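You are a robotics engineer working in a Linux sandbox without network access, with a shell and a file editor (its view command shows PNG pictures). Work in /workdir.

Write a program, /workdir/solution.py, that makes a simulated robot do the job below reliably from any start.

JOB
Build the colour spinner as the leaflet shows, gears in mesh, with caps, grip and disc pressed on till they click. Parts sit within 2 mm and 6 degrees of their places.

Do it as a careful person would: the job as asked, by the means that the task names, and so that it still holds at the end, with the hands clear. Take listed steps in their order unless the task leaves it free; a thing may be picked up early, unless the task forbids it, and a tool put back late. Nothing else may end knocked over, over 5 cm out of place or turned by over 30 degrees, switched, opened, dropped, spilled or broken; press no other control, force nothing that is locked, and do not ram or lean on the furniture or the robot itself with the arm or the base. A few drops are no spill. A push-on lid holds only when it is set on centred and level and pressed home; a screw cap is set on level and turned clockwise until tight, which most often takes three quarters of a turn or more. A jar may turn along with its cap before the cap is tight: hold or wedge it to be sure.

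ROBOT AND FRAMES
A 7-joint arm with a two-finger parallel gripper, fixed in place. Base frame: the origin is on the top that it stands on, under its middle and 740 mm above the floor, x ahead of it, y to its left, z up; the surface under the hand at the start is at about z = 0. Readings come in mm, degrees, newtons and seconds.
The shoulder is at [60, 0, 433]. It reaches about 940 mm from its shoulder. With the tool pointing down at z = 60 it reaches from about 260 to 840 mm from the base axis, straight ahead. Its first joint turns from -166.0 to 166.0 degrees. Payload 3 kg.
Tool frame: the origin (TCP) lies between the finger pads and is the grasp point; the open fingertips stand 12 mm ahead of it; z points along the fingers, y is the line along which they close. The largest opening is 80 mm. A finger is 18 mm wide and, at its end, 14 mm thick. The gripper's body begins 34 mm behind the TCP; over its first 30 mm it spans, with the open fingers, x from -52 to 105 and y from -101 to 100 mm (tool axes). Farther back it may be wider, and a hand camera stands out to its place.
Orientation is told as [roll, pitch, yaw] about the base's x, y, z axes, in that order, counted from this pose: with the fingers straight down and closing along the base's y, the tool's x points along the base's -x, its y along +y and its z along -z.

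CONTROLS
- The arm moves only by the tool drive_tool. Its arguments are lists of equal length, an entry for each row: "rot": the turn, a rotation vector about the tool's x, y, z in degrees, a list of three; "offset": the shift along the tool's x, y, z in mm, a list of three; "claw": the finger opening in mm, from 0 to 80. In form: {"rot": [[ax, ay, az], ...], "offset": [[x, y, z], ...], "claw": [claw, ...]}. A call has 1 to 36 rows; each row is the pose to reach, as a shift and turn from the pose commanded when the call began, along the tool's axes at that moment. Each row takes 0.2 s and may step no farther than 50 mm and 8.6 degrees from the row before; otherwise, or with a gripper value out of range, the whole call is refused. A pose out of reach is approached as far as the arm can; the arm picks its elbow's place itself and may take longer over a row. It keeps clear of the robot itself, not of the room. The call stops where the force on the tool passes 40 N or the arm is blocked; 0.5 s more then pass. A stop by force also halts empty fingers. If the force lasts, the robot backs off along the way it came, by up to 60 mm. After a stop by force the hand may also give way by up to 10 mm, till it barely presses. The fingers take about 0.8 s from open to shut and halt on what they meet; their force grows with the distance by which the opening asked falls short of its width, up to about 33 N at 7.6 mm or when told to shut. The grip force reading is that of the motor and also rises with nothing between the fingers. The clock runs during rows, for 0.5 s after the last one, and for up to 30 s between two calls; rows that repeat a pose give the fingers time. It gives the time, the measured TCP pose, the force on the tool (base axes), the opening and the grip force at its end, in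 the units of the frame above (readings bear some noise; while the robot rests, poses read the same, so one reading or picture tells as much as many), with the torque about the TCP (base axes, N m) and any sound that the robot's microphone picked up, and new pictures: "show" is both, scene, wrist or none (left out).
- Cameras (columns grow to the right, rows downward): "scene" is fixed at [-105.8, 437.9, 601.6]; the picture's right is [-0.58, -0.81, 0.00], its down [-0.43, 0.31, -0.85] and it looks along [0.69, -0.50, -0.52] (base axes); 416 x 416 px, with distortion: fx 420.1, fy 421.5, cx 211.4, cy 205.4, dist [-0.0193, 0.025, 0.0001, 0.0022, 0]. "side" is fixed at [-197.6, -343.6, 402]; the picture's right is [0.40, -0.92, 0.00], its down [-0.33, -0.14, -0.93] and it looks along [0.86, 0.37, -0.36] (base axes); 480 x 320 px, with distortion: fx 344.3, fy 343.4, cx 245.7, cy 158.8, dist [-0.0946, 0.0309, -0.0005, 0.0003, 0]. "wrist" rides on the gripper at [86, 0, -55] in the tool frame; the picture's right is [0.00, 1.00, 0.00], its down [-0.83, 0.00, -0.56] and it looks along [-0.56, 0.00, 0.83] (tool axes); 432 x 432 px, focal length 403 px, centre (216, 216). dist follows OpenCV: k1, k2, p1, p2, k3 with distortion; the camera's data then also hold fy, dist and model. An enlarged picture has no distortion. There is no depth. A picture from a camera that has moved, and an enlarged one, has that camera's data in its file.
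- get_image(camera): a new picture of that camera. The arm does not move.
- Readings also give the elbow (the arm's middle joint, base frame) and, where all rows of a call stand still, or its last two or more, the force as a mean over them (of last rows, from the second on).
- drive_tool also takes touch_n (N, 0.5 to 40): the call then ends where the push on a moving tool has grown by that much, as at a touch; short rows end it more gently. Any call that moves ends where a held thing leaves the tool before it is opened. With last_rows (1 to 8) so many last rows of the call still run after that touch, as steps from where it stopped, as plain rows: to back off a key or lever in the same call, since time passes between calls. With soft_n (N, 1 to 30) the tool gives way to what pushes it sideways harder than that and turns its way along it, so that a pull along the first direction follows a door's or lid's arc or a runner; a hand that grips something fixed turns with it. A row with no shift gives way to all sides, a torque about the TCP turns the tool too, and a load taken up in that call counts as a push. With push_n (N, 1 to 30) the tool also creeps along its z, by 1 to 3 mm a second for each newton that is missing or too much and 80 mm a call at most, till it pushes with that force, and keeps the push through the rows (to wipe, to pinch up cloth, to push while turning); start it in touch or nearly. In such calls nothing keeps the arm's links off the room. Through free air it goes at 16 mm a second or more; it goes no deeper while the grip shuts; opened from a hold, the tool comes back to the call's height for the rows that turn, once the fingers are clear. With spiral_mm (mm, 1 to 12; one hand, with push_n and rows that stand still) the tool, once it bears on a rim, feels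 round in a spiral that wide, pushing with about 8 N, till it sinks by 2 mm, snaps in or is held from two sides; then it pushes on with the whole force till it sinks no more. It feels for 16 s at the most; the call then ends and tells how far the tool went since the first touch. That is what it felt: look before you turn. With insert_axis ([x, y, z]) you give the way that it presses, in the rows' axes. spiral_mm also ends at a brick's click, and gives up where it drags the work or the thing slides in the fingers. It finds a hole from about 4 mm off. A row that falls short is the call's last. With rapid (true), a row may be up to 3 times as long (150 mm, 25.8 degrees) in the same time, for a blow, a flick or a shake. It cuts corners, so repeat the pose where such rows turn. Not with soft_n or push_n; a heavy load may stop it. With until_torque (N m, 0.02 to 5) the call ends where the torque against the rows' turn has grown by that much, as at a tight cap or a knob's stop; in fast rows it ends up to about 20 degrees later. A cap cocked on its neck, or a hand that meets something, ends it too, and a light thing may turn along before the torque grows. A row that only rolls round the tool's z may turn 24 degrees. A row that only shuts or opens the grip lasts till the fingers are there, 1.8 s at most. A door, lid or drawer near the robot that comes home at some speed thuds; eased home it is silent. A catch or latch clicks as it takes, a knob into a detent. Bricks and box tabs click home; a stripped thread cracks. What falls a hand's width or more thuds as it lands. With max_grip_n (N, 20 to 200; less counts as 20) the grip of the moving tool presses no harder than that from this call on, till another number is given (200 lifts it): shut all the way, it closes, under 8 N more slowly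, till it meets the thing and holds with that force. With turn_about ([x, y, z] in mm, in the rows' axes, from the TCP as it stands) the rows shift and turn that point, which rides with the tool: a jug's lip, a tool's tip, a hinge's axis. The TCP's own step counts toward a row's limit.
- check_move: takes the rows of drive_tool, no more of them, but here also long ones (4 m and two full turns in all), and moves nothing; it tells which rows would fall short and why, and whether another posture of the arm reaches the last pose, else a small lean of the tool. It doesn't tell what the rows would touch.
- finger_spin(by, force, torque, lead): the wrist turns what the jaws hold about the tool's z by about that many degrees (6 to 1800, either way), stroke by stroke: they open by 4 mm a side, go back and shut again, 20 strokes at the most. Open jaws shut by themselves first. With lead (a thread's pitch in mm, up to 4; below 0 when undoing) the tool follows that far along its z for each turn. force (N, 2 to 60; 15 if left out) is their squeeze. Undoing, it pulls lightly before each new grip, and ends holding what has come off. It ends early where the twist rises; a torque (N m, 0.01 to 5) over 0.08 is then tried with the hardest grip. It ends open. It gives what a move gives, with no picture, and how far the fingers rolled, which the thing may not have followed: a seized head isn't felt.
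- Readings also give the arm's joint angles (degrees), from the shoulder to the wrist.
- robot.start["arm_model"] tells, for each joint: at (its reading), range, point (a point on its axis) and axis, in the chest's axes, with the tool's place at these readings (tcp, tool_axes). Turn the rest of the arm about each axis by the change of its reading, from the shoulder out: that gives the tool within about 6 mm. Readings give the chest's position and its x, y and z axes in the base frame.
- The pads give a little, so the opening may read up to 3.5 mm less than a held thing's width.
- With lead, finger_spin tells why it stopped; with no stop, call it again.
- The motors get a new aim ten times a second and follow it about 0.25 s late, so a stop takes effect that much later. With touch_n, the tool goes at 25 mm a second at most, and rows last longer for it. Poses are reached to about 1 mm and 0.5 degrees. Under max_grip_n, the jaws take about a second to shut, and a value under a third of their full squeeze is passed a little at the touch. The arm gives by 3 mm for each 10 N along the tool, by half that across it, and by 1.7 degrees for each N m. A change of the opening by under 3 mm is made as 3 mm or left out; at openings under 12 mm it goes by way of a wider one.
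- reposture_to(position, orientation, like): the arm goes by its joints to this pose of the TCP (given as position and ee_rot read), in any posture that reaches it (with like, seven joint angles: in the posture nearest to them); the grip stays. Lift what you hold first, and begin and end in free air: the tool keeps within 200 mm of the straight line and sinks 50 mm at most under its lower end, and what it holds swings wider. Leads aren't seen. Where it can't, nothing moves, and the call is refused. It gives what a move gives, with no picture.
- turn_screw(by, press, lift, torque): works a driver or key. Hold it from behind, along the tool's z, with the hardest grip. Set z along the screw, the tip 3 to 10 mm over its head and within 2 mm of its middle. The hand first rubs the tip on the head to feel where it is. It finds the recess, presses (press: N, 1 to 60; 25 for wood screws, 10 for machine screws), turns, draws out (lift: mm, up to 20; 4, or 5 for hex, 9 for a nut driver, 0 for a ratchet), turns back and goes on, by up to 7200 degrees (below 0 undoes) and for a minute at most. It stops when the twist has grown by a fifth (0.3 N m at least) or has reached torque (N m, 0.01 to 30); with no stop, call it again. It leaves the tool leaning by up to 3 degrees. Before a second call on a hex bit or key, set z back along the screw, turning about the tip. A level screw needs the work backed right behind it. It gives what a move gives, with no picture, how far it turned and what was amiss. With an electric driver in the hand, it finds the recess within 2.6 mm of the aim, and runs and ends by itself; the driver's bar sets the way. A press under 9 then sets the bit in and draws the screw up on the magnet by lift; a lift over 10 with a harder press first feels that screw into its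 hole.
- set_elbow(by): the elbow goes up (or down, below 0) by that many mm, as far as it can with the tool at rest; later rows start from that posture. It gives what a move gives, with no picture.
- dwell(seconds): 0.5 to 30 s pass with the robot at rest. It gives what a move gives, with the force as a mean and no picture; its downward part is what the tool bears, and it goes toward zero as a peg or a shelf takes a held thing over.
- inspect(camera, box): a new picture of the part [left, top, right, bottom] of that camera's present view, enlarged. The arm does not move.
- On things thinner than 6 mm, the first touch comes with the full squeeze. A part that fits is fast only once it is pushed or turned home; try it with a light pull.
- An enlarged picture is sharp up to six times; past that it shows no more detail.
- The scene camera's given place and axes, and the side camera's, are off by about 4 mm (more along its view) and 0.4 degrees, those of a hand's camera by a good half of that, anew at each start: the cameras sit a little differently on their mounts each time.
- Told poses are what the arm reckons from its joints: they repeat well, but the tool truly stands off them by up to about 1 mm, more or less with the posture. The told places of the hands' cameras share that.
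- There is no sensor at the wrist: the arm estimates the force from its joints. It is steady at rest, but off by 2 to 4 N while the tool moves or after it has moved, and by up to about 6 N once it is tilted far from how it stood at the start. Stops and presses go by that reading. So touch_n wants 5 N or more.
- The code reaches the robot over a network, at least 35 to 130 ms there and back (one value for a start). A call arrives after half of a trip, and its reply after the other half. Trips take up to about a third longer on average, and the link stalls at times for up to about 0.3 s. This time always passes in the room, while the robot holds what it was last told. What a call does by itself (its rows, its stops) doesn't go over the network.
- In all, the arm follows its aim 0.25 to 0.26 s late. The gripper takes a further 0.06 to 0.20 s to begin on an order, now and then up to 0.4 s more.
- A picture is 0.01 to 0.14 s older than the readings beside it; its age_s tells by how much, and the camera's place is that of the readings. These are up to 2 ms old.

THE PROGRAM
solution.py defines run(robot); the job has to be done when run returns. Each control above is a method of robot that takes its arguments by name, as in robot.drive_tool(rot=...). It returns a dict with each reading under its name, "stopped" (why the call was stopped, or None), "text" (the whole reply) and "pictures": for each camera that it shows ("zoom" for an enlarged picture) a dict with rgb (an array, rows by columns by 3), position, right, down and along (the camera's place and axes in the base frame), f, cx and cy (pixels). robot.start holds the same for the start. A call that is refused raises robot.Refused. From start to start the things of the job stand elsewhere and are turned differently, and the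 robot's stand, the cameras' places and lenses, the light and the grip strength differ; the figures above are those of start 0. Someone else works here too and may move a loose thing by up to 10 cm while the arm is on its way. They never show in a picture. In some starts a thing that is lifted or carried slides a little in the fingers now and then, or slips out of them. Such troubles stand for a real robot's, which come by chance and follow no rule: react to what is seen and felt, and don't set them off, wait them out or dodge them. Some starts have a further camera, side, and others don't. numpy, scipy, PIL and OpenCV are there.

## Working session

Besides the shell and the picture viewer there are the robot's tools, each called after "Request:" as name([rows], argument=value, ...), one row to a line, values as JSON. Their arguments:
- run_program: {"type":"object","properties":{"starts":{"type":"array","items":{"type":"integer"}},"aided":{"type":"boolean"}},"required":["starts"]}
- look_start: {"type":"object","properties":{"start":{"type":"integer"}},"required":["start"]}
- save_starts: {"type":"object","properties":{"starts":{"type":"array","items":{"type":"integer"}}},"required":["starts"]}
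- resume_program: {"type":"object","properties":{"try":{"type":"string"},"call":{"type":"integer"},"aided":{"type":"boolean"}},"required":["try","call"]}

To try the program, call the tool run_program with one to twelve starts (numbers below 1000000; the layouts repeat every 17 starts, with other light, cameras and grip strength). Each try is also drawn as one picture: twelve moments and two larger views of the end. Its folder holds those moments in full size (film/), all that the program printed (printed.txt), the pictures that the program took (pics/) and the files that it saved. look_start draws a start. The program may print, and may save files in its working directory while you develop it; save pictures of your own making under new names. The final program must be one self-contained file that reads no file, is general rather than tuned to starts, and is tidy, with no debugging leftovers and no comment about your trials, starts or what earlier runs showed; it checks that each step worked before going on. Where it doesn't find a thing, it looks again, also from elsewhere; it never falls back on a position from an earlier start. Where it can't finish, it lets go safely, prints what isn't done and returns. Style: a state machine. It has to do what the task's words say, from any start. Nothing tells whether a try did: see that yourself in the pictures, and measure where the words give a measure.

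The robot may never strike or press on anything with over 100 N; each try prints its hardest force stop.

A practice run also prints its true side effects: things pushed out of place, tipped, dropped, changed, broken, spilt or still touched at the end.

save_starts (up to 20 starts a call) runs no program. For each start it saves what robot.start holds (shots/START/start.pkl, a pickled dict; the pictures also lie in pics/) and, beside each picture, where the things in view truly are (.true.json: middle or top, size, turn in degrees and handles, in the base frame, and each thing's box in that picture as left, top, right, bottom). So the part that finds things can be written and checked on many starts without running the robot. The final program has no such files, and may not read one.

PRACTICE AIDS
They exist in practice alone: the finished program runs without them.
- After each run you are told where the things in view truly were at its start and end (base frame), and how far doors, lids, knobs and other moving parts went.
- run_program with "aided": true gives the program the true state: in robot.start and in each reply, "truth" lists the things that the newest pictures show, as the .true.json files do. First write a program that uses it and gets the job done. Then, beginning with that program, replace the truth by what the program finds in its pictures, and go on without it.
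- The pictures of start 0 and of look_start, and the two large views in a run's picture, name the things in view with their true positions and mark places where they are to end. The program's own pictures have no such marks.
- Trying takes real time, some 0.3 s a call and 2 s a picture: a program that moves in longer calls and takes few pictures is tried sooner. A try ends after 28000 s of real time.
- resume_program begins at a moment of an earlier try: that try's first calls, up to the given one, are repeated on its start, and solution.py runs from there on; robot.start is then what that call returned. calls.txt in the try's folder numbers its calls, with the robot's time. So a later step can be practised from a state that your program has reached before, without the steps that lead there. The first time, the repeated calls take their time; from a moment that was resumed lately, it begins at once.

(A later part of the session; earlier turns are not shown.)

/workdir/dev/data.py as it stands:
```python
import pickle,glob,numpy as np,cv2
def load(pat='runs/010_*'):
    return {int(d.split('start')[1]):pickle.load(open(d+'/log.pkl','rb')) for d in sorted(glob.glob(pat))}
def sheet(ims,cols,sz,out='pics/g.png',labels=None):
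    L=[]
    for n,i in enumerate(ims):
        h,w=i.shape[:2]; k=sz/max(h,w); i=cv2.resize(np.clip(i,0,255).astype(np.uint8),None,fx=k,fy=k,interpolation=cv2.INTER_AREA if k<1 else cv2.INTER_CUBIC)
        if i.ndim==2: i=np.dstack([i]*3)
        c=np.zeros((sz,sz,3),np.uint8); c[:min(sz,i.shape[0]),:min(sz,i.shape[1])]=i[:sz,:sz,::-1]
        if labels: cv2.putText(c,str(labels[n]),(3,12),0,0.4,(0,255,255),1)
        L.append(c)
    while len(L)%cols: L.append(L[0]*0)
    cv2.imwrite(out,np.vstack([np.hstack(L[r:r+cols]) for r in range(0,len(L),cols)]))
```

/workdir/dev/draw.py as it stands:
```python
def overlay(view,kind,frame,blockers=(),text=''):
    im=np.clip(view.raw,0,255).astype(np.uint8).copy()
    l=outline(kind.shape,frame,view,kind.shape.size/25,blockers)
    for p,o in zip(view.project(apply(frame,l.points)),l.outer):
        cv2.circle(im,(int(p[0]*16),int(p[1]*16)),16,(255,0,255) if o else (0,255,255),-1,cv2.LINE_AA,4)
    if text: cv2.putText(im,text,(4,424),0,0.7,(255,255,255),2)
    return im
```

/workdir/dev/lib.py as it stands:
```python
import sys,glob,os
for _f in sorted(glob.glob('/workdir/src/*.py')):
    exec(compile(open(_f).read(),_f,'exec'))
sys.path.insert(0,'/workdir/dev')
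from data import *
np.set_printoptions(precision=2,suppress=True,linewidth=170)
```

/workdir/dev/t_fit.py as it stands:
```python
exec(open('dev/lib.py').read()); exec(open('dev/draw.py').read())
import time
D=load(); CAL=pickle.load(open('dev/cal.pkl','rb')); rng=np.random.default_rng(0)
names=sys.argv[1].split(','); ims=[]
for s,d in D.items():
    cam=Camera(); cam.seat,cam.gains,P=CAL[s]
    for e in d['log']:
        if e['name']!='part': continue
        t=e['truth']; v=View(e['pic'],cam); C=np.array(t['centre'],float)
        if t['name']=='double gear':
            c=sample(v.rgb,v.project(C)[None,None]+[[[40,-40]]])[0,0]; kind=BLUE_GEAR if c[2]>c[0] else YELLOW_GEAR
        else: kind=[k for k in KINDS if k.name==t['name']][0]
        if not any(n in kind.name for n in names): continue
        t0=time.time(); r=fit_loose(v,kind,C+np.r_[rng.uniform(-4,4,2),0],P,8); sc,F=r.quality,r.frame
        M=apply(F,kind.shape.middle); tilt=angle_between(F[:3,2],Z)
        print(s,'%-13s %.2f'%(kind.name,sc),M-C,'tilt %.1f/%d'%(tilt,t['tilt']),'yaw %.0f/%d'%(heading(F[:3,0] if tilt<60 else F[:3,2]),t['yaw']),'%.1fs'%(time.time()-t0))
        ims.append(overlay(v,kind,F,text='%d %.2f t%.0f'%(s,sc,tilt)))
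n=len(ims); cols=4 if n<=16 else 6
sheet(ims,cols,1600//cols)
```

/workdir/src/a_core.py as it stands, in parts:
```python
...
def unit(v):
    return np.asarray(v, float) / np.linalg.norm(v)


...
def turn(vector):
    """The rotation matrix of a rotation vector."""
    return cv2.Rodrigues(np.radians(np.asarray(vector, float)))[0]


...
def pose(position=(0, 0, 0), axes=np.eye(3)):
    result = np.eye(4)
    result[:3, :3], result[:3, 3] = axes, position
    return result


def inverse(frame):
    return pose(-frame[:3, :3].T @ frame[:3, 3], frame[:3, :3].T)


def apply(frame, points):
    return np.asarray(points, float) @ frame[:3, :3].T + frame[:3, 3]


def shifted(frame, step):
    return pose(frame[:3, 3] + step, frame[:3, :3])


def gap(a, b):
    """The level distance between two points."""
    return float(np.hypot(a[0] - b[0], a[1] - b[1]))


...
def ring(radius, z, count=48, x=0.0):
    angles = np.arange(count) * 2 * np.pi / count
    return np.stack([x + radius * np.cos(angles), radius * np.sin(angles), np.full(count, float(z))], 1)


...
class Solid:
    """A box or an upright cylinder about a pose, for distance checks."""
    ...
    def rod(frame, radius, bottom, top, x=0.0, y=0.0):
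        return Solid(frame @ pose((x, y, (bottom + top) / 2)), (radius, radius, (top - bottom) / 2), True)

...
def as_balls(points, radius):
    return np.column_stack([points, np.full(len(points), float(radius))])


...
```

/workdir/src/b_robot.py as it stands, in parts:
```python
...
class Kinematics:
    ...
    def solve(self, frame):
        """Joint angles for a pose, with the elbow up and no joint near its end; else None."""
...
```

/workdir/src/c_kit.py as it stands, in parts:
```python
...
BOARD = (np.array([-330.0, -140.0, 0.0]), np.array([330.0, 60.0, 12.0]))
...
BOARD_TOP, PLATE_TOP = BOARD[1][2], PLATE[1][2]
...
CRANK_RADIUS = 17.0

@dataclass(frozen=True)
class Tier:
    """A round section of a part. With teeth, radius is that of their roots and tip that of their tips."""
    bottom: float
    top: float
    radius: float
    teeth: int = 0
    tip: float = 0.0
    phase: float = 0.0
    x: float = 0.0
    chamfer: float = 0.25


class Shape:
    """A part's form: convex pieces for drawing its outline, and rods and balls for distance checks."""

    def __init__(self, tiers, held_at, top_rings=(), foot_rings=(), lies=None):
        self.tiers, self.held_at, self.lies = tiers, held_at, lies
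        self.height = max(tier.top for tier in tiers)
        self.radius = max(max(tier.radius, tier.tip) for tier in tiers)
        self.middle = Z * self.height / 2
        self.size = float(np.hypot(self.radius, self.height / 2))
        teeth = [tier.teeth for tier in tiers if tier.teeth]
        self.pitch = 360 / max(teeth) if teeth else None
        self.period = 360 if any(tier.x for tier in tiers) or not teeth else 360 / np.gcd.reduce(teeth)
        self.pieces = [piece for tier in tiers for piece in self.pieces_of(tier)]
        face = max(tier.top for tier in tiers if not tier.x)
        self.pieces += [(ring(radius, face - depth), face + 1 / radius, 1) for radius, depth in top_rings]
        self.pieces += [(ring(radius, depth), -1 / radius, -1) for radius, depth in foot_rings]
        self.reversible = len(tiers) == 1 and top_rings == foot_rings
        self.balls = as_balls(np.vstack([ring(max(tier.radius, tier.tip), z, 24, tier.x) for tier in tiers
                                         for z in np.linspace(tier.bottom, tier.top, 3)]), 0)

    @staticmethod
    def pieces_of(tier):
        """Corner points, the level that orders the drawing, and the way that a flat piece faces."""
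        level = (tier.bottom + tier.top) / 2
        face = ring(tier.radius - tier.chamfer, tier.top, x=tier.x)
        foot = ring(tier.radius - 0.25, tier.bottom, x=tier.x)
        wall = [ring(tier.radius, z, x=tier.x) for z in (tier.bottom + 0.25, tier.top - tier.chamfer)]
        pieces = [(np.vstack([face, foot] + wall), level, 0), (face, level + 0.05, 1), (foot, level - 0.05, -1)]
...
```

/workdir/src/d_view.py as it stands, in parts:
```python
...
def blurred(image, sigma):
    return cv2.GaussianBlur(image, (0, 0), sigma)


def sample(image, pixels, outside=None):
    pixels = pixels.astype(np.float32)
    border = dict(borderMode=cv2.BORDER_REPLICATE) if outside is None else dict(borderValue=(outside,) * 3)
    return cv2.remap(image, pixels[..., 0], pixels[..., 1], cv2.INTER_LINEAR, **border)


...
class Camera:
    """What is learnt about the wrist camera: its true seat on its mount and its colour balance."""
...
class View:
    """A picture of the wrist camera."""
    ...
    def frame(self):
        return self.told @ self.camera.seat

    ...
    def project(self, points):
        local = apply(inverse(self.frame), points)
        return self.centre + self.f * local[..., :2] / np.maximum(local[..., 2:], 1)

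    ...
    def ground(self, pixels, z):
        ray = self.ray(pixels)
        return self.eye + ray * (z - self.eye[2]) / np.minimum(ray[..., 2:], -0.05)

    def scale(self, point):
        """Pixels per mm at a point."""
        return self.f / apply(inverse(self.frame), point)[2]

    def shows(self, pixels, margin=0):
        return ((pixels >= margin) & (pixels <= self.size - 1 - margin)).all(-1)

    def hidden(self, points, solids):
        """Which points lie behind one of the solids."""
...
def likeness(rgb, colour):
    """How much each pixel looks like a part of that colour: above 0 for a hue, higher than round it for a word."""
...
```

View /workdir/pics/g.png

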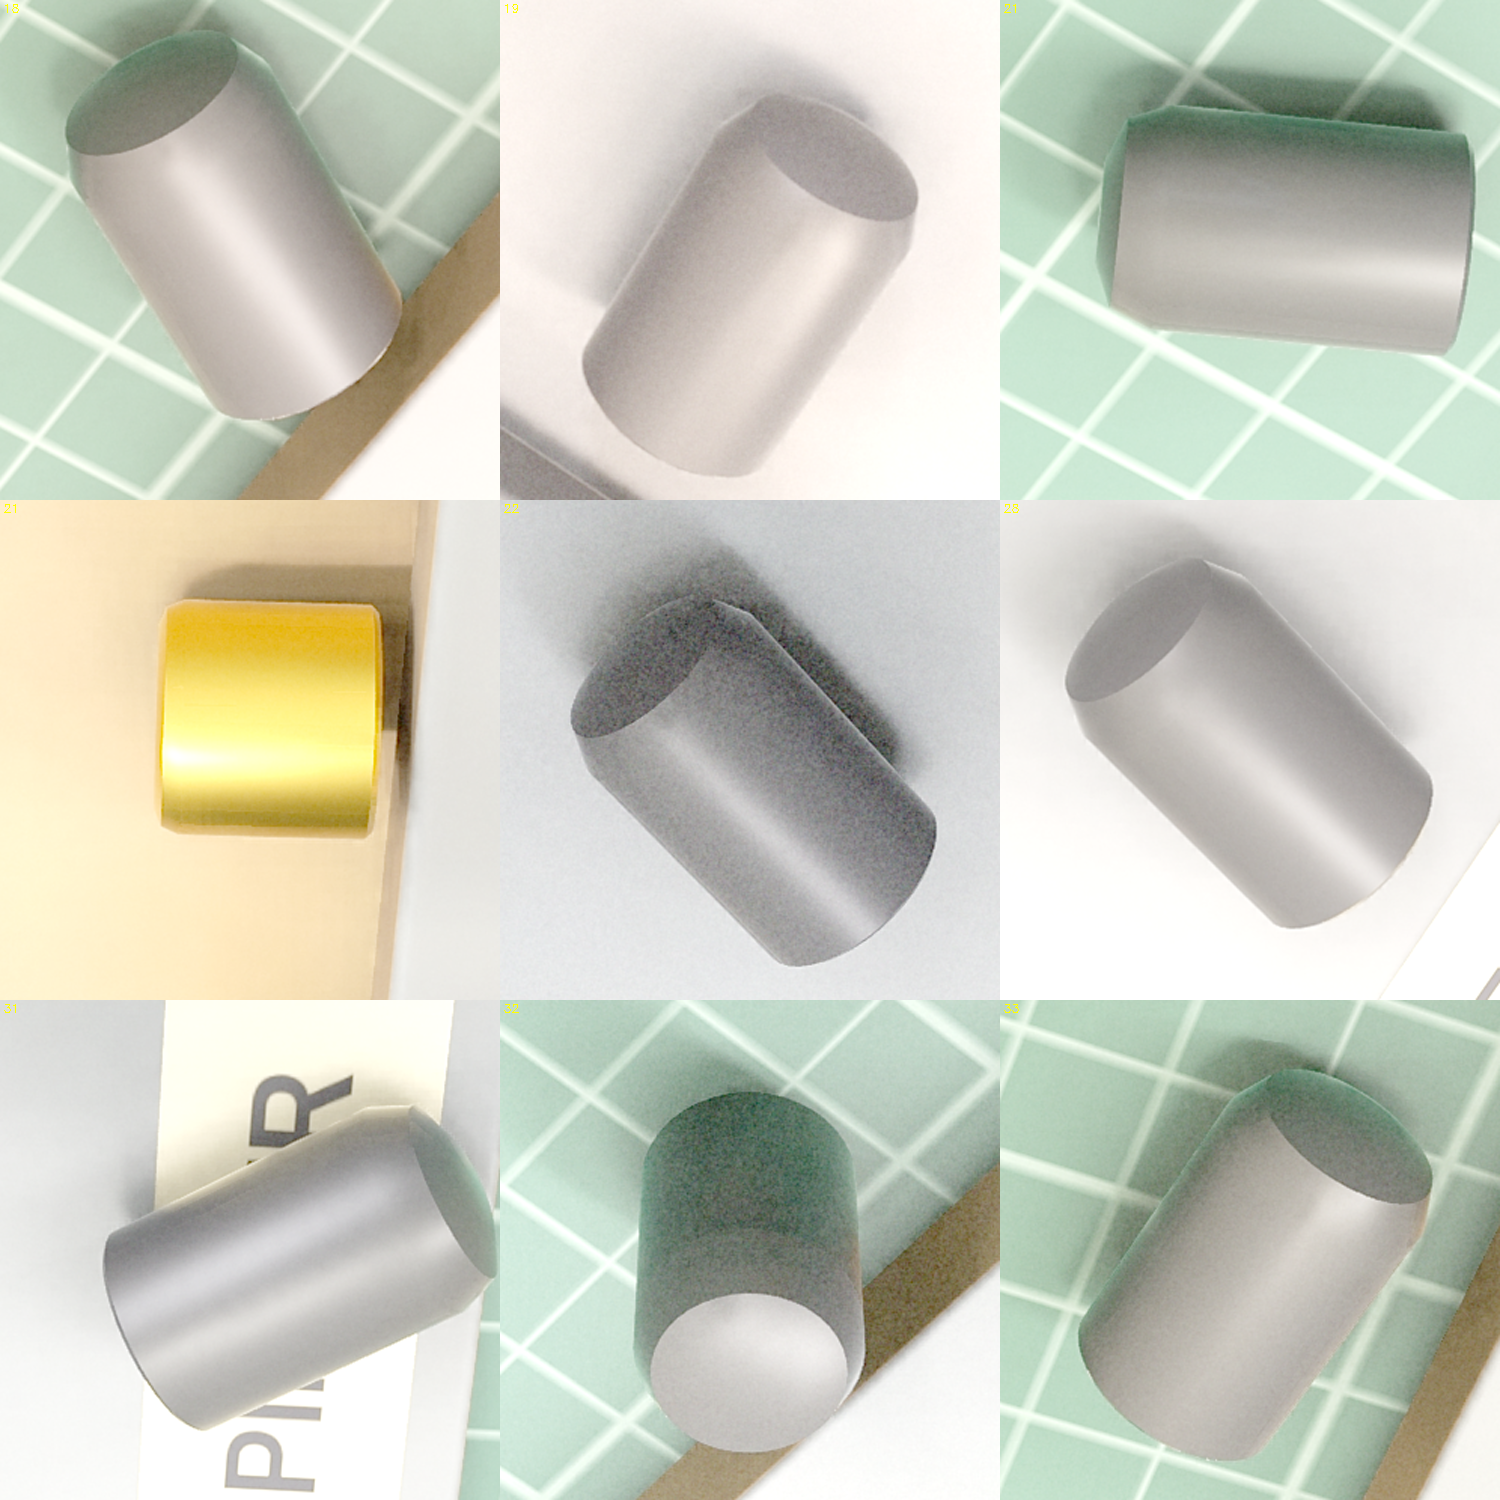

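```bash
cd /workdir && python3 - <<'E'
s=open('src/c_kit.py').read()
a=s.index("@dataclass(frozen=True)\nclass Tier"); b=s.index("@dataclass(frozen=True)\nclass Kind")
s=s[:a]+'''@dataclass(frozen=True)
class Tier:
    """A round section of a part. Teeth are their count, tip radius and phase; a taper is its width and length."""
    bottom: float
    top: float
    radius: float
    teeth: tuple = None
    taper: tuple = (0.25, 0.25)
    x: float = 0.0

    @property
    def outer(self):
        return self.teeth[1] if self.teeth else self.radius


@dataclass
class Piece:
    """A convex piece of a part. Its level orders the drawing; a flat piece faces up (1) or down (-1)."""
    corners: np.ndarray
    level: float
    facing: int = 0
    hole: bool = False


class Shape:
    """A part's form: convex pieces for drawing its outline, and rods and balls for distance checks.

    The pads may hold it between the two heights of held_at. Lying, it has the tilt and middle height of lies.
    """

    def __init__(self, tiers, held_at, through=False, rings=(), bore=3.3, lies=None):
        self.tiers, self.held_at, self.lies = tiers, held_at, lies
        self.height = max(tier.top for tier in tiers)
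        self.radius = max(tier.outer for tier in tiers)
        self.middle = Z * self.height / 2
        self.size = float(np.hypot(self.radius, self.height / 2))
        self.reversible = through and len(tiers) == 1
        counts = [tier.teeth[0] for tier in tiers if tier.teeth]
        self.pitch = 360 / max(counts) if counts else None
        self.period = 360 if any(tier.x for tier in tiers) or not counts else 360 / np.gcd.reduce(counts)
        face = max(tier.top for tier in tiers if not tier.x)
        self.pieces = [piece for tier in tiers for piece in self.pieces_of(tier)]
        self.pieces += [Piece(ring(radius, face), face + 1 / radius, 1) for radius in rings]
        self.pieces += [Piece(ring(bore, 0.8), -1, -1, True)] + [Piece(ring(bore, face - 1), face + 1, 1, True)] * through
        self.balls = as_balls(np.vstack([ring(tier.outer, z, 24, tier.x) for tier in tiers
                                         for z in np.linspace(tier.bottom, tier.top, 3)]), 0)

    @staticmethod
    def pieces_of(tier):
        level = (tier.bottom + tier.top) / 2
        face = ring(tier.radius - tier.taper[0], tier.top, x=tier.x)
        foot = ring(tier.radius - 0.25, tier.bottom, x=tier.x)
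        wall = [ring(tier.radius, z, x=tier.x) for z in (tier.bottom + 0.25, tier.top - tier.taper[1])]
        pieces = [Piece(np.vstack([face, foot] + wall), level), Piece(face, level + 0.05, 1), Piece(foot, level - 0.05, -1)]
        if tier.teeth:
            count, tip, phase = tier.teeth
            tooth = [(radius, side * width, z) for radius, width in ((tier.radius, 1.3), (tip, 0.3))
                     for side in (-1, 1) for z in (tier.bottom + width, tier.top - width)]
            tooth = np.array(tooth + [(tier.radius, 0, tier.bottom), (tier.radius, 0, tier.top)])
            pieces += [Piece(tooth @ turn(Z * (phase + 360 * n / count)).T, level) for n in range(count)]
        return pieces

    def solids(self, frame):
        return [Solid.rod(frame, tier.outer, tier.bottom, tier.top, tier.x) for tier in self.tiers]


def spacer(length):
    return Shape([Tier(0, length, 8)], (2, length), True, (4.3,), lies=(90, 8))


SHARP = (0.0, 0.0)
WHEEL = Tier(0, 8, 21.1, (24, 25.5, 7.5), SHARP)
SMALL_TEETH = (10, 11.7, 0.0)
PINION = Shape([Tier(0, 8, 15), Tier(8, 20, 7.5, SMALL_TEETH, SHARP), Tier(20, 44, 7), Tier(44, 51, 5, taper=(0.6, 0.6))],
               (24, 44), lies=(102, 11))
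DOUBLE_GEAR = Shape([WHEEL, Tier(8, 19, 7.5, SMALL_TEETH, SHARP)], (9.5, 19), True, (4.3,))
CRANK_GEAR = Shape([WHEEL, Tier(8, 19, 9), Tier(8, 10.5, 4.4, x=CRANK_RADIUS),
                    Tier(10.5, 25, 3, taper=(0.8, 0.8), x=CRANK_RADIUS)], (9.5, 19), True, (4.3,))
CAP = Shape([Tier(0, 13, 7, taper=(0.5, 0.8))], (2, 13), lies=(90, 7))
GRIP = Shape([Tier(0, 24, 7.5, taper=(1.0, 3.5))], (2, 21), lies=(90, 7.5))
DISC = Shape([Tier(0, 11, 26)], (2, 11), rings=(24.3, 4), bore=5.3)


'''+s[b:]
open('src/c_kit.py','w').write(s)
E
cat > src/e_fit.py <<'E'


# ---------------------------------------------------------------- fitting a part's outline to a picture

INNER, OUTER, HOLE = range(3)
CHANCE = 0.25
GOOD_FIT = 0.45


@dataclass
class Outline:
    """Points of a part's visible edges, their outward normals in the picture, and the sorts of these edges."""
    points: np.ndarray
    normals: np.ndarray
    sorts: np.ndarray


@dataclass
class Fit:
    """A fitted pose. Quality is the mean evidence on its outline; merit also grows with the outline's length."""
    frame: np.ndarray
    quality: float = 0.0
    merit: float = 0.0


def best_of(fits):
    return max(fits, key=lambda fit: fit.merit)


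def spun(frame, angle):
    return frame @ pose(axes=turn(Z * angle))


def outline(shape, frame, view, density, blockers=()):
    """The edges that a part at this pose shows, with so many points to a length of its size."""
    eye = apply(inverse(frame), view.eye)
    pieces = [piece for piece in shape.pieces if piece.facing * unit(eye - piece.corners[0])[2] >= 0.15 * piece.hole]
    pieces.sort(key=lambda piece: (-abs(eye[2] - piece.level), -gap(piece.corners.mean(0), eye)))
    middle = apply(frame, shape.middle)
    centre, zoom = view.project(middle), 150 / (shape.size * view.scale(middle))
    corners = np.vstack([piece.corners for piece in pieces])
    pixels = (view.project(apply(frame, corners)) - centre) * zoom + 200
    canvas = np.zeros((400, 400), np.uint8)
    segments, first = [], 0
    for number, piece in enumerate(pieces, 1):
        last = first + len(piece.corners)
        hull = first + cv2.convexHull(pixels[first:last].astype(np.float32), returnPoints=False)[:, 0]
        cv2.fillConvexPoly(canvas, np.round(pixels[hull] * 16).astype(np.int32), number, shift=4)
        segments += [(start, end, number, piece.hole) for start, end in zip(hull, np.roll(hull, -1))]
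        first = last
    segments = np.array(segments)
    lengths = np.linalg.norm(pixels[segments[:, 1]] - pixels[segments[:, 0]], axis=1) + 1e-9
    marks = np.arange(0.5, lengths.sum() - 0.5, 150 / density)
    chosen = np.searchsorted(np.cumsum(lengths), marks)
    starts, ends, owners, holes = segments[chosen].T
    share = ((marks - np.cumsum(lengths)[chosen]) / lengths[chosen] + 1)[:, None]
    points, spots = [values[starts] * (1 - share) + values[ends] * share for values in (corners, pixels)]
    normals = (pixels[ends] - pixels[starts])[:, ::-1] * (1, -1) / lengths[chosen, None]

    def drawn(offset):
        columns, rows = np.clip(np.round(spots + offset * normals), 0, 399).astype(int).T
        return canvas[rows, columns]

    keep = (drawn(-1.5) <= owners) & (drawn(2.5) < owners) & view.shows((spots - 200) / zoom + centre, 4)
    keep[keep] = ~view.hidden(apply(frame, points[keep]), blockers)
    sorts = np.where(holes, HOLE, np.where(drawn(2.5), INNER, OUTER))
    return Outline(points[keep], normals[keep], sorts[keep])


def slopes(view, kind, sigma):
    """The steps across and down the picture of its three channels and of its likeness to the part."""
    sigma = max(sigma, 0.8)
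    layers = blurred(np.dstack([np.log(view.rgb + 12), likeness(blurred(view.rgb, 0.7 * sigma), kind.colour)]), sigma)
    return [cv2.Sobel(layers, -1, *order, scale=2.5 * np.hypot(sigma, 1.3) / 8) for order in ((1, 0), (0, 1))]


def evidence(across, down, normals, sorts):
    """Evidence for edges: a silhouette has the part's colour on its inside, and a hole is darker than its rim."""
    cos, sin = normals[..., :1], normals[..., 1:]
    normal, along = across * cos + down * sin, down * cos - across * sin
    step = np.linalg.norm(normal[..., :3], axis=-1) - 0.8 * np.linalg.norm(along[..., :3], axis=-1)
    step = np.maximum(step, 0) / (np.abs(step) + 0.15)
    signed = normal / (np.abs(normal) + np.abs(along) + 0.15)
    return np.choose(sorts, [0.8 * step, 0.5 * step - 0.5 * signed[..., 3], signed[..., :3].mean(-1)])


class Fitter:
    """Fits one kind of part, expected within slack mm of a spot, to a picture."""

    def __init__(self, view, kind, spot, slack, blockers=()):
        self.view, self.shape, self.blockers = view, kind.shape, blockers
        self.scale = view.scale(spot)
        self.slopes = slopes(view, kind, 0.12 * self.scale)
        cell = max(0.3, kind.shape.size / 45)
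        self.stride, self.span = cell * self.scale, int(slack / cell) + 1
        ticks = [np.arange(-self.span, size / self.stride + self.span + 1) * self.stride for size in view.size]
        across, down = [sample(layer, np.stack(np.meshgrid(*ticks), -1), 0) for layer in slopes(view, kind, self.stride)]
        maps = np.array([[evidence(across, down, normal[:2], sort) for normal in ring(1, 0, 16)]
                         for sort in (INNER, OUTER, HOLE)], np.float32)
        self.windows = np.lib.stride_tricks.sliding_window_view(maps, (2 * self.span + 1,) * 2, (2, 3))

    def slide(self, guess):
        """Slides the outline of a guessed pose over the picture, at the same height, to where it fits best."""
        line = outline(self.shape, guess, self.view, 9, self.blockers)
        if len(line.points) < 12:
            return Fit(guess)
        columns, rows = np.round(self.view.project(apply(guess, line.points)) / self.stride).astype(int).T
        ways = np.round(np.arctan2(line.normals[:, 1], line.normals[:, 0]) * 8 / np.pi).astype(int) % 16
        _, quality, _, cell = cv2.minMaxLoc(self.windows[line.sorts, ways, rows, columns].mean(0))
        middle = apply(guess, self.shape.middle)
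        moved = self.view.ground(self.view.project(middle) + (np.array(cell) - self.span) * self.stride, middle[2])
        return Fit(shifted(guess, moved - middle), quality, (quality - CHANCE) * len(line.points))

    def profile(self, frame, line, offsets):
        pixels = self.view.project(apply(frame, line.points))[:, None] + offsets[:, None] * line.normals[:, None]
        return evidence(*[sample(layer, pixels, 0) for layer in self.slopes], line.normals[:, None], line.sorts[:, None])

    def score(self, frame):
        line = outline(self.shape, frame, self.view, 25, self.blockers)
        if len(line.points) < 30:
            return Fit(frame)
        quality = float(self.profile(frame, line, np.array([-0.08, 0, 0.08]) * self.scale).max(1).mean())
        return Fit(frame, quality, (quality - CHANCE) * len(line.points))

    def refine(self, first, freedom, axes):
        """Settles a pose on the nearest edges. Freedom holds the likely shifts and turns along the axes."""
        middle = apply(first, self.shape.middle)
        spread = np.r_[freedom, 10.0 if self.shape.pitch else 1e-3]

        def posed(values):
            values = values * spread
            rotation = turn(axes @ values[3:6]) @ first[:3, :3] @ turn(Z * values[6])
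            return pose(middle + axes @ values[:3] - rotation @ self.shape.middle, rotation)

        values = np.zeros(7)
        for reach in (1.2, 0.8, 0.5, 0.35, 0.25):
            line = outline(self.shape, posed(values), self.view, 25, self.blockers)
            if len(line.points) < 30:
                return Fit(first)
            offsets = np.linspace(-reach, reach, 25)
            strength = self.profile(posed(values), line, offsets * self.scale)
            peak = (strength * (1 - 0.4 * (offsets / reach) ** 2)).argmax(1)
            weights = np.maximum(strength[np.arange(len(peak)), peak], 0) * (peak % 24 > 0) * 2800 / len(peak)
            pixels = [self.view.project(apply(posed(values + 1e-3 * step), line.points)) for step in np.eye(8, 7)]
            rates = ((pixels[:7] - pixels[7]) * line.normals).sum(-1) / (1e-3 * self.scale)
            change = np.zeros(7)
            for width in (reach, reach / 2, reach / 3):
                trusted = rates * weights / (1 + ((offsets[peak] - change @ rates) / width) ** 2)
                change = np.linalg.solve(trusted @ rates.T + np.eye(7), trusted @ offsets[peak] - values)
            values += change
        return self.score(posed(values))

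    def fit(self, guesses, freedom, axes=np.eye(3)):
        """The best fit near any of the guessed poses, with the turn of its teeth."""
        pitch, period = self.shape.pitch, self.shape.period
        if pitch:
            guesses = [spun(guess, pitch * share) for guess in guesses for share in (0, 1 / 3, 2 / 3)]
        starts = sorted(map(self.slide, guesses), key=lambda fit: -fit.merit)[:3]
        best = best_of(self.refine(start.frame, freedom, axes) for start in starts)
        if pitch and period > pitch and best.merit > 0:
            best = best_of(self.score(spun(best.frame, angle)) for angle in np.arange(0, period, pitch))
            best = self.refine(best.frame, freedom, axes)
        return best


def support(plate, point, margin=0.0):
    """The height of the board or of the table under a point."""
    place = apply(inverse(plate), point)[:2]
    on_board = ((place > BOARD[0][:2] - margin) & (place < BOARD[1][:2] + margin)).all()
    return plate[2, 3] + (BOARD_TOP if on_board else 0.0)


def centred(shape, middle, axes):
    return pose(middle - axes @ shape.middle, axes)


def reversed_pose(shape, frame):
    return centred(shape, apply(frame, shape.middle), frame[:3, :3] @ turn(X * 180))


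def fit_loose(view, kind, spot, plate, slack, blockers=()):
    """Fits a part that rests on the board or the table, upright or otherwise, near the ray through a spot."""
    shape, fitter, resting = kind.shape, Fitter(view, kind, spot, slack, blockers), (5, 5, 0.15, 0.3, 0.3, 10)
    attitudes = [([np.eye(3)], shape.height / 2, 1.0), ([turn(X * 180)], shape.height / 2, 0.75)]
    if shape.lies:
        attitudes.append(([turn(Z * yaw) @ turn(Y * shape.lies[0]) for yaw in range(0, 360, 15)], shape.lies[1], 1.0))
    fits = []
    for (turns, height, odds), level in product(attitudes, (plate[2, 3], plate[2, 3] + BOARD_TOP)):
        middle = view.ground(view.project(spot), level + height)
        if level in (support(plate, middle, -slack - 5), support(plate, middle, slack + 5)):
            fit = fitter.fit([centred(shape, middle, axes) for axes in turns], resting)
            if len(turns) > 1 and len(shape.tiers) == 1:
                fit = best_of([fit, fitter.refine(reversed_pose(shape, fit.frame), resting, np.eye(3))])
            middle = apply(fit.frame, shape.middle)
            rests = level in (support(plate, middle, -4), support(plate, middle, 4))
            fits.append(Fit(fit.frame, fit.quality, fit.merit * odds * (1.0 if rests else 0.7)))
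    best = best_of(fits)
    if shape.pitch or best.quality < GOOD_FIT:
        for first in sorted(fits, key=lambda fit: -fit.merit)[:2]:
            middle, axes = apply(first.frame, shape.middle), first.frame[:3, :3]
            leans = [turn(way * lean) @ axes for way in ring(1, 0, 8) for lean in (12, 24)] + [axes]
            fit = fitter.fit([centred(shape, middle, lean) for lean in leans], (5, 5, 4, 6, 6, 10))
            fits.append(Fit(fit.frame, fit.quality, fit.merit * (0.85 if fit.frame[2, 2] > -0.7 else 0.6)))
    return best_of(fits)
E
sed -i 's/outline(kind.shape,frame,view,kind.shape.size\/25,blockers)/outline(kind.shape,frame,view,25,blockers)/; s/l.outer/l.sorts/; s/(255,0,255) if o else (0,255,255)/[(0,255,255),(255,0,255),(255,255,255)][o]/' dev/draw.py
python3 dev/t_fit.py spacer,gear,pinion,disc | awk '{print}' | cut -c1-70 | awk 'NR%2{printf "%-72s",$0;next}1'; python3 dev/t_fit.py cap,grip | cut -c1-70 | awk 'NR%2{printf "%-72s",$0;next}1'
```

```text
18 short spacer  0.58 [-0.2  -0.91  0.83] tilt 0.1/0 yaw 3/-30 0.2s     18 blue gear     0.57 [-0.52 -0.42  0.41] tilt 0.1/0 yaw 32/32 0.6s
18 long spacer   0.65 [-0.19 -0.73  0.84] tilt 0.2/0 yaw -3/-125 0.2s   18 tall pinion   0.65 [-1.07  0.28  0.85] tilt 102.0/102 yaw -141/-55 
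18 colour disc   0.72 [-1.2  -0.34  0.23] tilt 0.4/0 yaw 0/135 0.1s     18 crank gear    0.57 [-0.56 -1.    0.4 ] tilt 0.1/0 yaw 135/135 0.6s
18 medium spacer 0.67 [-0.51 -0.77  0.82] tilt 0.1/0 yaw -1/-157 0.2s   18 yellow gear   0.58 [-1.04 -0.2   0.37] tilt 0.1/0 yaw 135/135 0.6s
19 long spacer   0.61 [-0.4  -0.57 -0.01] tilt 0.3/0 yaw -3/14 0.2s     19 blue gear     0.56 [-0.71 -0.72 -0.43] tilt 0.1/0 yaw 56/56 0.6s
19 short spacer  0.62 [-0.32 -0.48  0.02] tilt 0.0/0 yaw -1/32 0.3s     19 tall pinion   0.53 [ 0.04 -0.72 -0.45] tilt 0.1/0 yaw 12/-132 0.4s
19 colour disc   0.69 [ 0.06 -1.3  -0.58] tilt 0.4/0 yaw 0/-135 0.1s    19 medium spacer 0.65 [ 0.04 -0.78 -0.01] tilt 0.0/0 yaw 1/-68 0.2s
19 crank gear    0.53 [ 1.   -1.72  2.02] tilt 13.9/14 yaw -147/-147 0  19 yellow gear   0.56 [ 0.35 -1.2  -0.46] tilt 0.1/0 yaw 119/-135 0.6s
21 blue gear     0.55 [-0.82 -0.87  0.31] tilt 0.1/0 yaw -2/-107 0.6s   21 long spacer   0.64 [-0.52 -0.61  0.72] tilt 0.2/0 yaw -0/-92 0.2s
21 short spacer  0.69 [-0.27 -0.09  0.73] tilt 0.1/0 yaw 0/138 0.2s     21 colour disc   0.72 [ 0.02 -0.67  0.14] tilt 0.4/0 yaw 1/-135 0.1s
21 tall pinion   0.52 [-0.66 -1.2   0.26] tilt 0.2/0 yaw 17/89 0.4s     21 crank gear    0.55 [0.14 0.29 0.33] tilt 0.3/0 yaw 36/36 0.6s
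21 medium spacer 0.67 [-0.35 -0.54  0.7 ] tilt 0.0/0 yaw 5/-38 0.2s     21 yellow gear   0.61 [-0.1  -0.27  0.31] tilt 0.1/0 yaw 45/-135 0.6s
22 short spacer  0.58 [0.01 0.38 0.47] tilt 0.1/0 yaw -0/-105 0.2s      22 blue gear     0.58 [-0.04  0.38  0.03] tilt 0.1/0 yaw 157/157 0.6s
22 long spacer   0.66 [0.02 0.48 0.45] tilt 0.2/0 yaw -5/75 0.2s        22 tall pinion   0.62 [-0.21  0.25 -0.  ] tilt 0.2/0 yaw 18/55 0.4s
22 colour disc   0.73 [-0.13  0.7  -0.13] tilt 0.4/0 yaw 0/-180 0.1s    22 crank gear    0.61 [0.16 0.57 0.04] tilt 0.1/0 yaw 130/130 0.9s
22 medium spacer 0.65 [0.48 0.6  0.43] tilt 0.0/0 yaw 3/-52 0.2s        22 yellow gear   0.59 [0.55 0.61 0.06] tilt 0.0/0 yaw -0/-180 0.6s
28 blue gear     0.59 [-0.05 -0.55 -0.11] tilt 0.1/0 yaw 136/136 0.6s   28 short spacer  0.64 [-0.29 -0.31  0.33] tilt 0.1/0 yaw -1/-18 0.2s
28 long spacer   0.66 [-0.35 -0.18  0.31] tilt 0.2/0 yaw -1/51 0.2s     28 colour disc   0.73 [ 0.19 -0.09 -0.27] tilt 0.4/0 yaw -1/135 0.1s
28 tall pinion   0.54 [-0.48 -0.22 -0.16] tilt 0.2/0 yaw 1/-35 0.4s     28 medium spacer 0.66 [ 0.7  -0.37  0.29] tilt 0.1/0 yaw -7/6 0.2s
28 crank gear    0.60 [ 0.04 -1.5   2.45] tilt 23.9/25 yaw 49/49 0.8s   28 yellow gear   0.62 [ 0.45 -1.56 -0.14] tilt 0.1/0 yaw 135/135 0.6s
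31 short spacer  0.59 [-0.01  0.36  0.64] tilt 0.1/0 yaw 4/113 0.2s     31 blue gear     0.58 [-0.19  1.04  0.23] tilt 0.1/0 yaw 61/61 0.6s
31 tall pinion   0.66 [-0.52  1.11  0.63] tilt 101.9/102 yaw -125/106   31 long spacer   0.67 [0.23 0.65 0.63] tilt 0.2/0 yaw -0/101 0.2s
31 colour disc   0.73 [-0.24  0.98  0.06] tilt 0.3/0 yaw 0/135 0.1s     31 medium spacer 0.66 [0.38 0.4  0.62] tilt 0.0/0 yaw 1/55 0.2s
31 crank gear    0.58 [0.49 0.26 0.22] tilt 0.1/0 yaw 54/54 0.6s        31 yellow gear   0.62 [0.3  0.85 0.2 ] tilt 0.0/0 yaw 135/135 0.6s
32 long spacer   0.61 [0.48 0.04 0.7 ] tilt 0.2/0 yaw -0/124 0.2s       32 blue gear     0.58 [0.42 0.63 0.29] tilt 0.1/0 yaw 56/56 0.6s
32 short spacer  0.65 [0.04 0.43 0.7 ] tilt 0.1/0 yaw -2/110 0.2s       32 tall pinion   0.55 [0.14 1.02 0.25] tilt 0.1/0 yaw 26/170 0.4s
32 colour disc   0.74 [-0.53  0.49  0.13] tilt 0.3/0 yaw -1/135 0.1s    32 medium spacer 0.67 [-0.42  0.65  0.69] tilt 0.1/0 yaw -1/120 0.2s
32 crank gear    0.57 [0.52 0.79 0.26] tilt 0.0/0 yaw -129/-129 0.6s    32 yellow gear   0.59 [-0.4   0.83  0.24] tilt 0.0/0 yaw 135/135 0.6s
33 blue gear     0.58 [-0.93  0.59  0.11] tilt 0.1/0 yaw 49/50 0.6s     33 short spacer  0.65 [-0.37 -0.3   0.53] tilt 0.1/0 yaw -1/-118 0.2s
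33 long spacer   0.67 [-1.07  0.01  0.51] tilt 0.2/0 yaw -1/131 0.2s    33 colour disc   0.73 [-0.3  -0.31 -0.07] tilt 0.4/0 yaw -1/-135 0.1s
33 tall pinion   0.55 [-0.57 -0.22  0.06] tilt 0.1/0 yaw -2/141 0.4s    33 medium spacer 0.73 [-0.27  0.59  0.54] tilt 0.1/0 yaw -4/-69 0.2s
33 crank gear    0.58 [0.27 0.84 0.08] tilt 0.0/0 yaw 55/55 0.6s        33 yellow gear   0.61 [0.11 0.02 0.08] tilt 0.1/0 yaw 45/-135 0.6s
18 axle cap      0.68 [-0.96 -0.15  0.33] tilt 0.2/0 yaw -2/-48 0.2s    18 crank grip    0.46 [-0.38  0.33  0.35] tilt 90.0/90 yaw 14/15 0.2s
18 axle cap      0.63 [-1.76 -0.71  0.33] tilt 0.1/0 yaw -3/-174 0.2s   18 axle cap      0.71 [  6.27  10.06 -11.6 ] tilt 0.1/0 yaw -5/178 0.3
19 axle cap      0.70 [ 0.   -1.12 -0.51] tilt 0.2/0 yaw -6/40 0.2s     19 axle cap      0.74 [ 0.45 -1.36 -0.51] tilt 0.2/0 yaw 2/-171 0.2s
19 crank grip    0.47 [ 0.65 -0.79  0.51] tilt 90.1/90 yaw 59/-32 0.2s  19 axle cap      0.66 [ 0.96 -1.05 -0.51] tilt 0.1/0 yaw -3/140 0.2s
21 axle cap      0.70 [-0.78 -0.44  0.21] tilt 0.2/0 yaw 1/69 0.2s      21 axle cap      0.71 [-0.8  -0.67  0.22] tilt 0.2/0 yaw -1/50 0.2s
21 crank grip    0.52 [-0.72 -0.92  0.24] tilt 90.2/90 yaw -16/163 0.2  21 axle cap      0.71 [0.17 0.29 0.7 ] tilt 90.0/90 yaw -45/-135 0.2s
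22 axle cap      0.70 [-0.44  0.24 -0.05] tilt 0.2/0 yaw -1/-165 0.2s   22 axle cap      0.73 [-0.11  0.3  -0.05] tilt 0.2/0 yaw 1/29 0.2s
22 crank grip    0.52 [ 0.4   0.69 -0.08] tilt 90.2/90 yaw 94/95 0.2s   22 axle cap      0.62 [ 1.35  0.92 -0.08] tilt 0.0/0 yaw 2/92 0.2s
28 axle cap      0.72 [-0.06  0.01 -0.19] tilt 0.2/0 yaw -3/53 0.3s     28 crank grip    0.57 [1.33 0.15 0.77] tilt 90.0/90 yaw -159/-69 0.2s
28 axle cap      0.69 [-0.38 -0.86 -0.2 ] tilt 0.2/0 yaw 6/-152 0.2s    28 axle cap      0.63 [ 0.1  -1.68 -0.22] tilt 0.0/0 yaw -3/-171 0.2s
31 axle cap      0.65 [0.16 1.13 0.14] tilt 0.1/0 yaw -3/-98 0.2s       31 crank grip    0.74 [  6.41  -5.31 -11.77] tilt 90.0/90 yaw 78/-152 
31 axle cap      0.70 [-0.59  0.01  0.12] tilt 0.2/0 yaw 4/-62 0.2s     31 axle cap      0.67 [1.34 0.37 0.11] tilt 0.1/0 yaw 0/-117 0.2s
32 axle cap      0.71 [-0.67  1.45  0.19] tilt 0.2/0 yaw -4/-76 0.2s    32 axle cap      0.72 [-0.68  0.52  0.18] tilt 0.2/0 yaw 5/66 0.2s
32 crank grip    0.57 [-0.56  0.49  0.71] tilt 0.1/0 yaw 2/-94 0.2s     32 axle cap      0.69 [-0.9  -0.3   0.19] tilt 0.1/0 yaw -1/-102 0.2s
33 axle cap      0.66 [-0.23  0.08  0.03] tilt 0.1/0 yaw -2/58 0.2s     33 crank grip    0.51 [0.04 0.4  0.03] tilt 90.1/90 yaw 35/35 0.2s
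33 axle cap      0.63 [0.02 0.26 0.03] tilt 0.1/0 yaw 1/86 0.2s         33 axle cap      0.71 [-0.19  0.66 -0.01] tilt 0.1/0 yaw -3/-129 0.2s
```

View /workdir/pics/g.png

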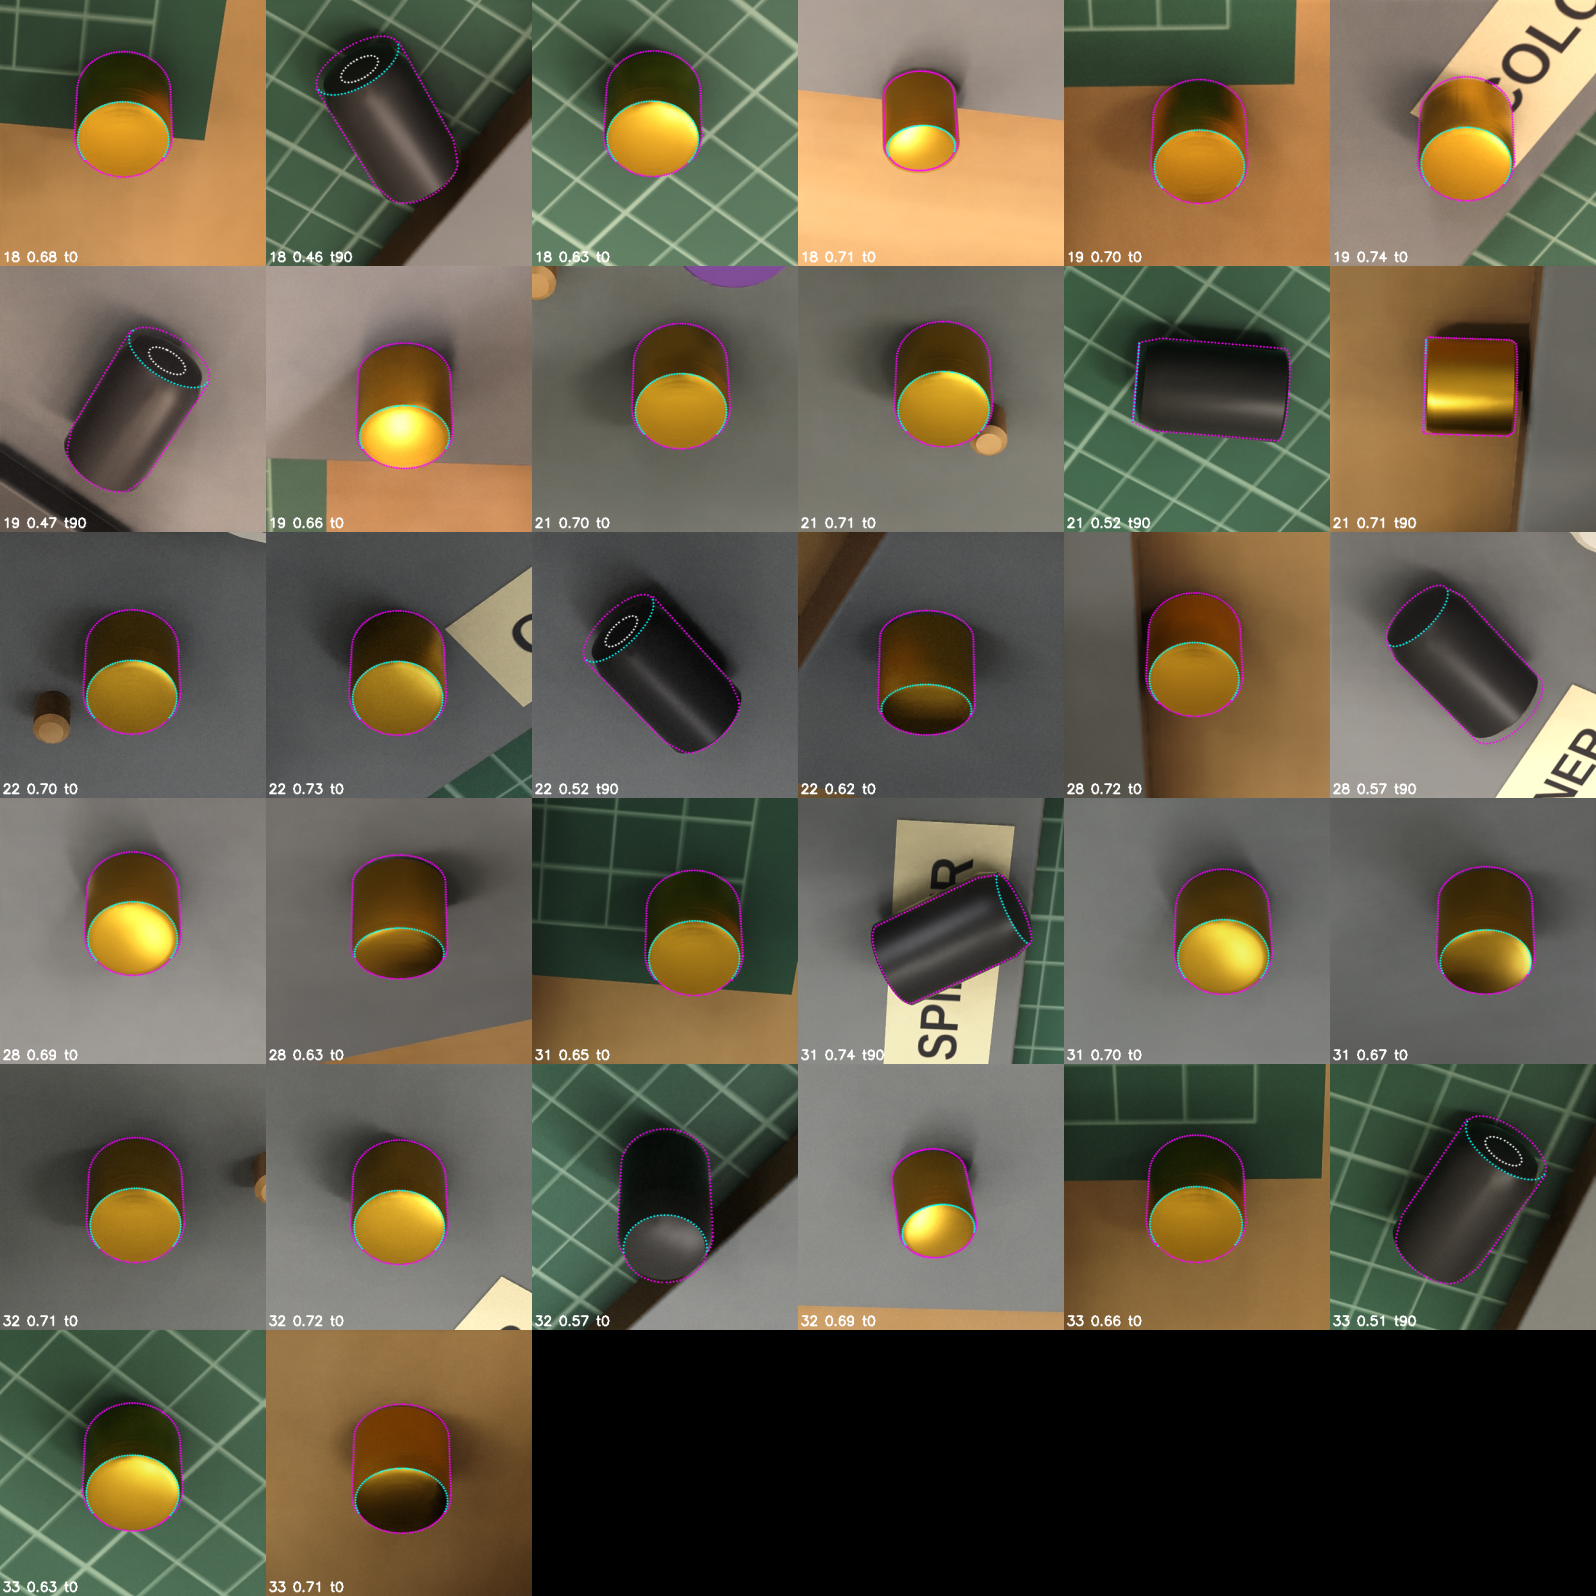

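```bash
cd /workdir && cat > dev/t_dims.py <<'E'
exec(open('dev/lib.py').read()); exec(open('dev/draw.py').read())
from scipy.optimize import minimize
D=load(); CAL=pickle.load(open('dev/cal.pkl','rb'))
def cases(name,kind):
    out=[]
    for s,d in D.items():
        cam=Camera(); cam.seat,cam.gains,P=CAL[s]
        for e in d['log']:
            if e['name']=='part' and e['truth']['name']==name:
                t=e['truth']; v=View(e['pic'],cam); C=np.array(t['centre'],float); lev=support(P,C)
                F=fit_loose(v,kind,C,P,5).frame; lying=abs(F[2,2])<.5
                if lying and F[:3,2]@(v.eye-C)<0 and s!=21: F=F@pose(axes=turn(X*180))
                out.append((Fitter(v,kind,C,3),F[:3,:3],C,lev,lying,s))
    return out
def run(name,kind,make,x0,steps):
    cs=cases(name,kind)[:12]
    cs=[list(c) for c in cs]
    def ev(x,upd=False):
        sh=make(*x); q=[]
        for c in cs:
            f,R,C,lev,ly,s=c; f.shape=sh
            G=centred(sh,np.r_[C[:2],lev+(sh.radius if ly else sh.height/2)],R)
            if upd: G=f.slide(G).frame
            r=f.refine(G,(5,5,.15,.3,.3,10),np.eye(3)); q.append(r.quality)
            if upd: c[2]=apply(r.frame,sh.middle); c[1]=r.frame[:3,:3]
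        return q
    x=np.array(x0,float); ev(x,True)
    for it in range(2):
        for i,st in enumerate(steps):
            ds=np.arange(-3,4)*st/(1+it); qs=[np.mean(ev(np.maximum(x+np.eye(len(x))[i]*dd,0.02))) for dd in ds]
            x[i]=max(0.02,x[i]+ds[np.argmax(qs)])
        print(name,x,np.array(ev(x,True)))
run('crank grip',BLACK_GRIP,lambda r,h,a,b:Shape([Tier(0,h,r,taper=(a,b))],(2,21),lies=(90,r)),(7.5,23,1,3.5),(.1,.3,.2,.4))
run('axle cap',GOLD_CAP,lambda r,h,a,b:Shape([Tier(0,h,r,taper=(a,b))],(2,21),lies=(90,r)),(7,13,.5,.8),(.1,.2,.15,.3))
run('medium spacer',MEDIUM_SPACER,lambda r,h,a,b,c:Shape([Tier(0,h,r,taper=(a,a))],(2,21),True,(b,),c,lies=(90,r)),(8,20,.25,4.3,3.3),(.06,.15,.1,.1,.1))
E
python3 dev/t_dims.py
```

```text
crank grip [ 7.2 22.7  1.   3.1] [0.67 0.71 0.74 0.74 0.76 0.78 0.68 0.69]
crank grip [ 7.25 22.7   1.1   2.9 ] [0.67 0.71 0.74 0.75 0.77 0.78 0.67 0.7 ]
axle cap [ 6.8  12.6   0.35  1.1 ] [0.73 0.71 0.8  0.76 0.8  0.76 0.77 0.77 0.8  0.77 0.78 0.75]
axle cap [ 6.8 12.5  0.2  1.4] [0.73 0.71 0.81 0.76 0.8  0.76 0.77 0.78 0.79 0.77 0.78 0.75]
medium spacer [ 7.88 19.85  0.25  4.1   3.2 ] [0.71 0.69 0.7  0.69 0.71 0.71 0.7  0.74]
medium spacer [ 7.91 19.85  0.2   4.    3.2 ] [0.72 0.69 0.7  0.7  0.71 0.71 0.7  0.77]
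```

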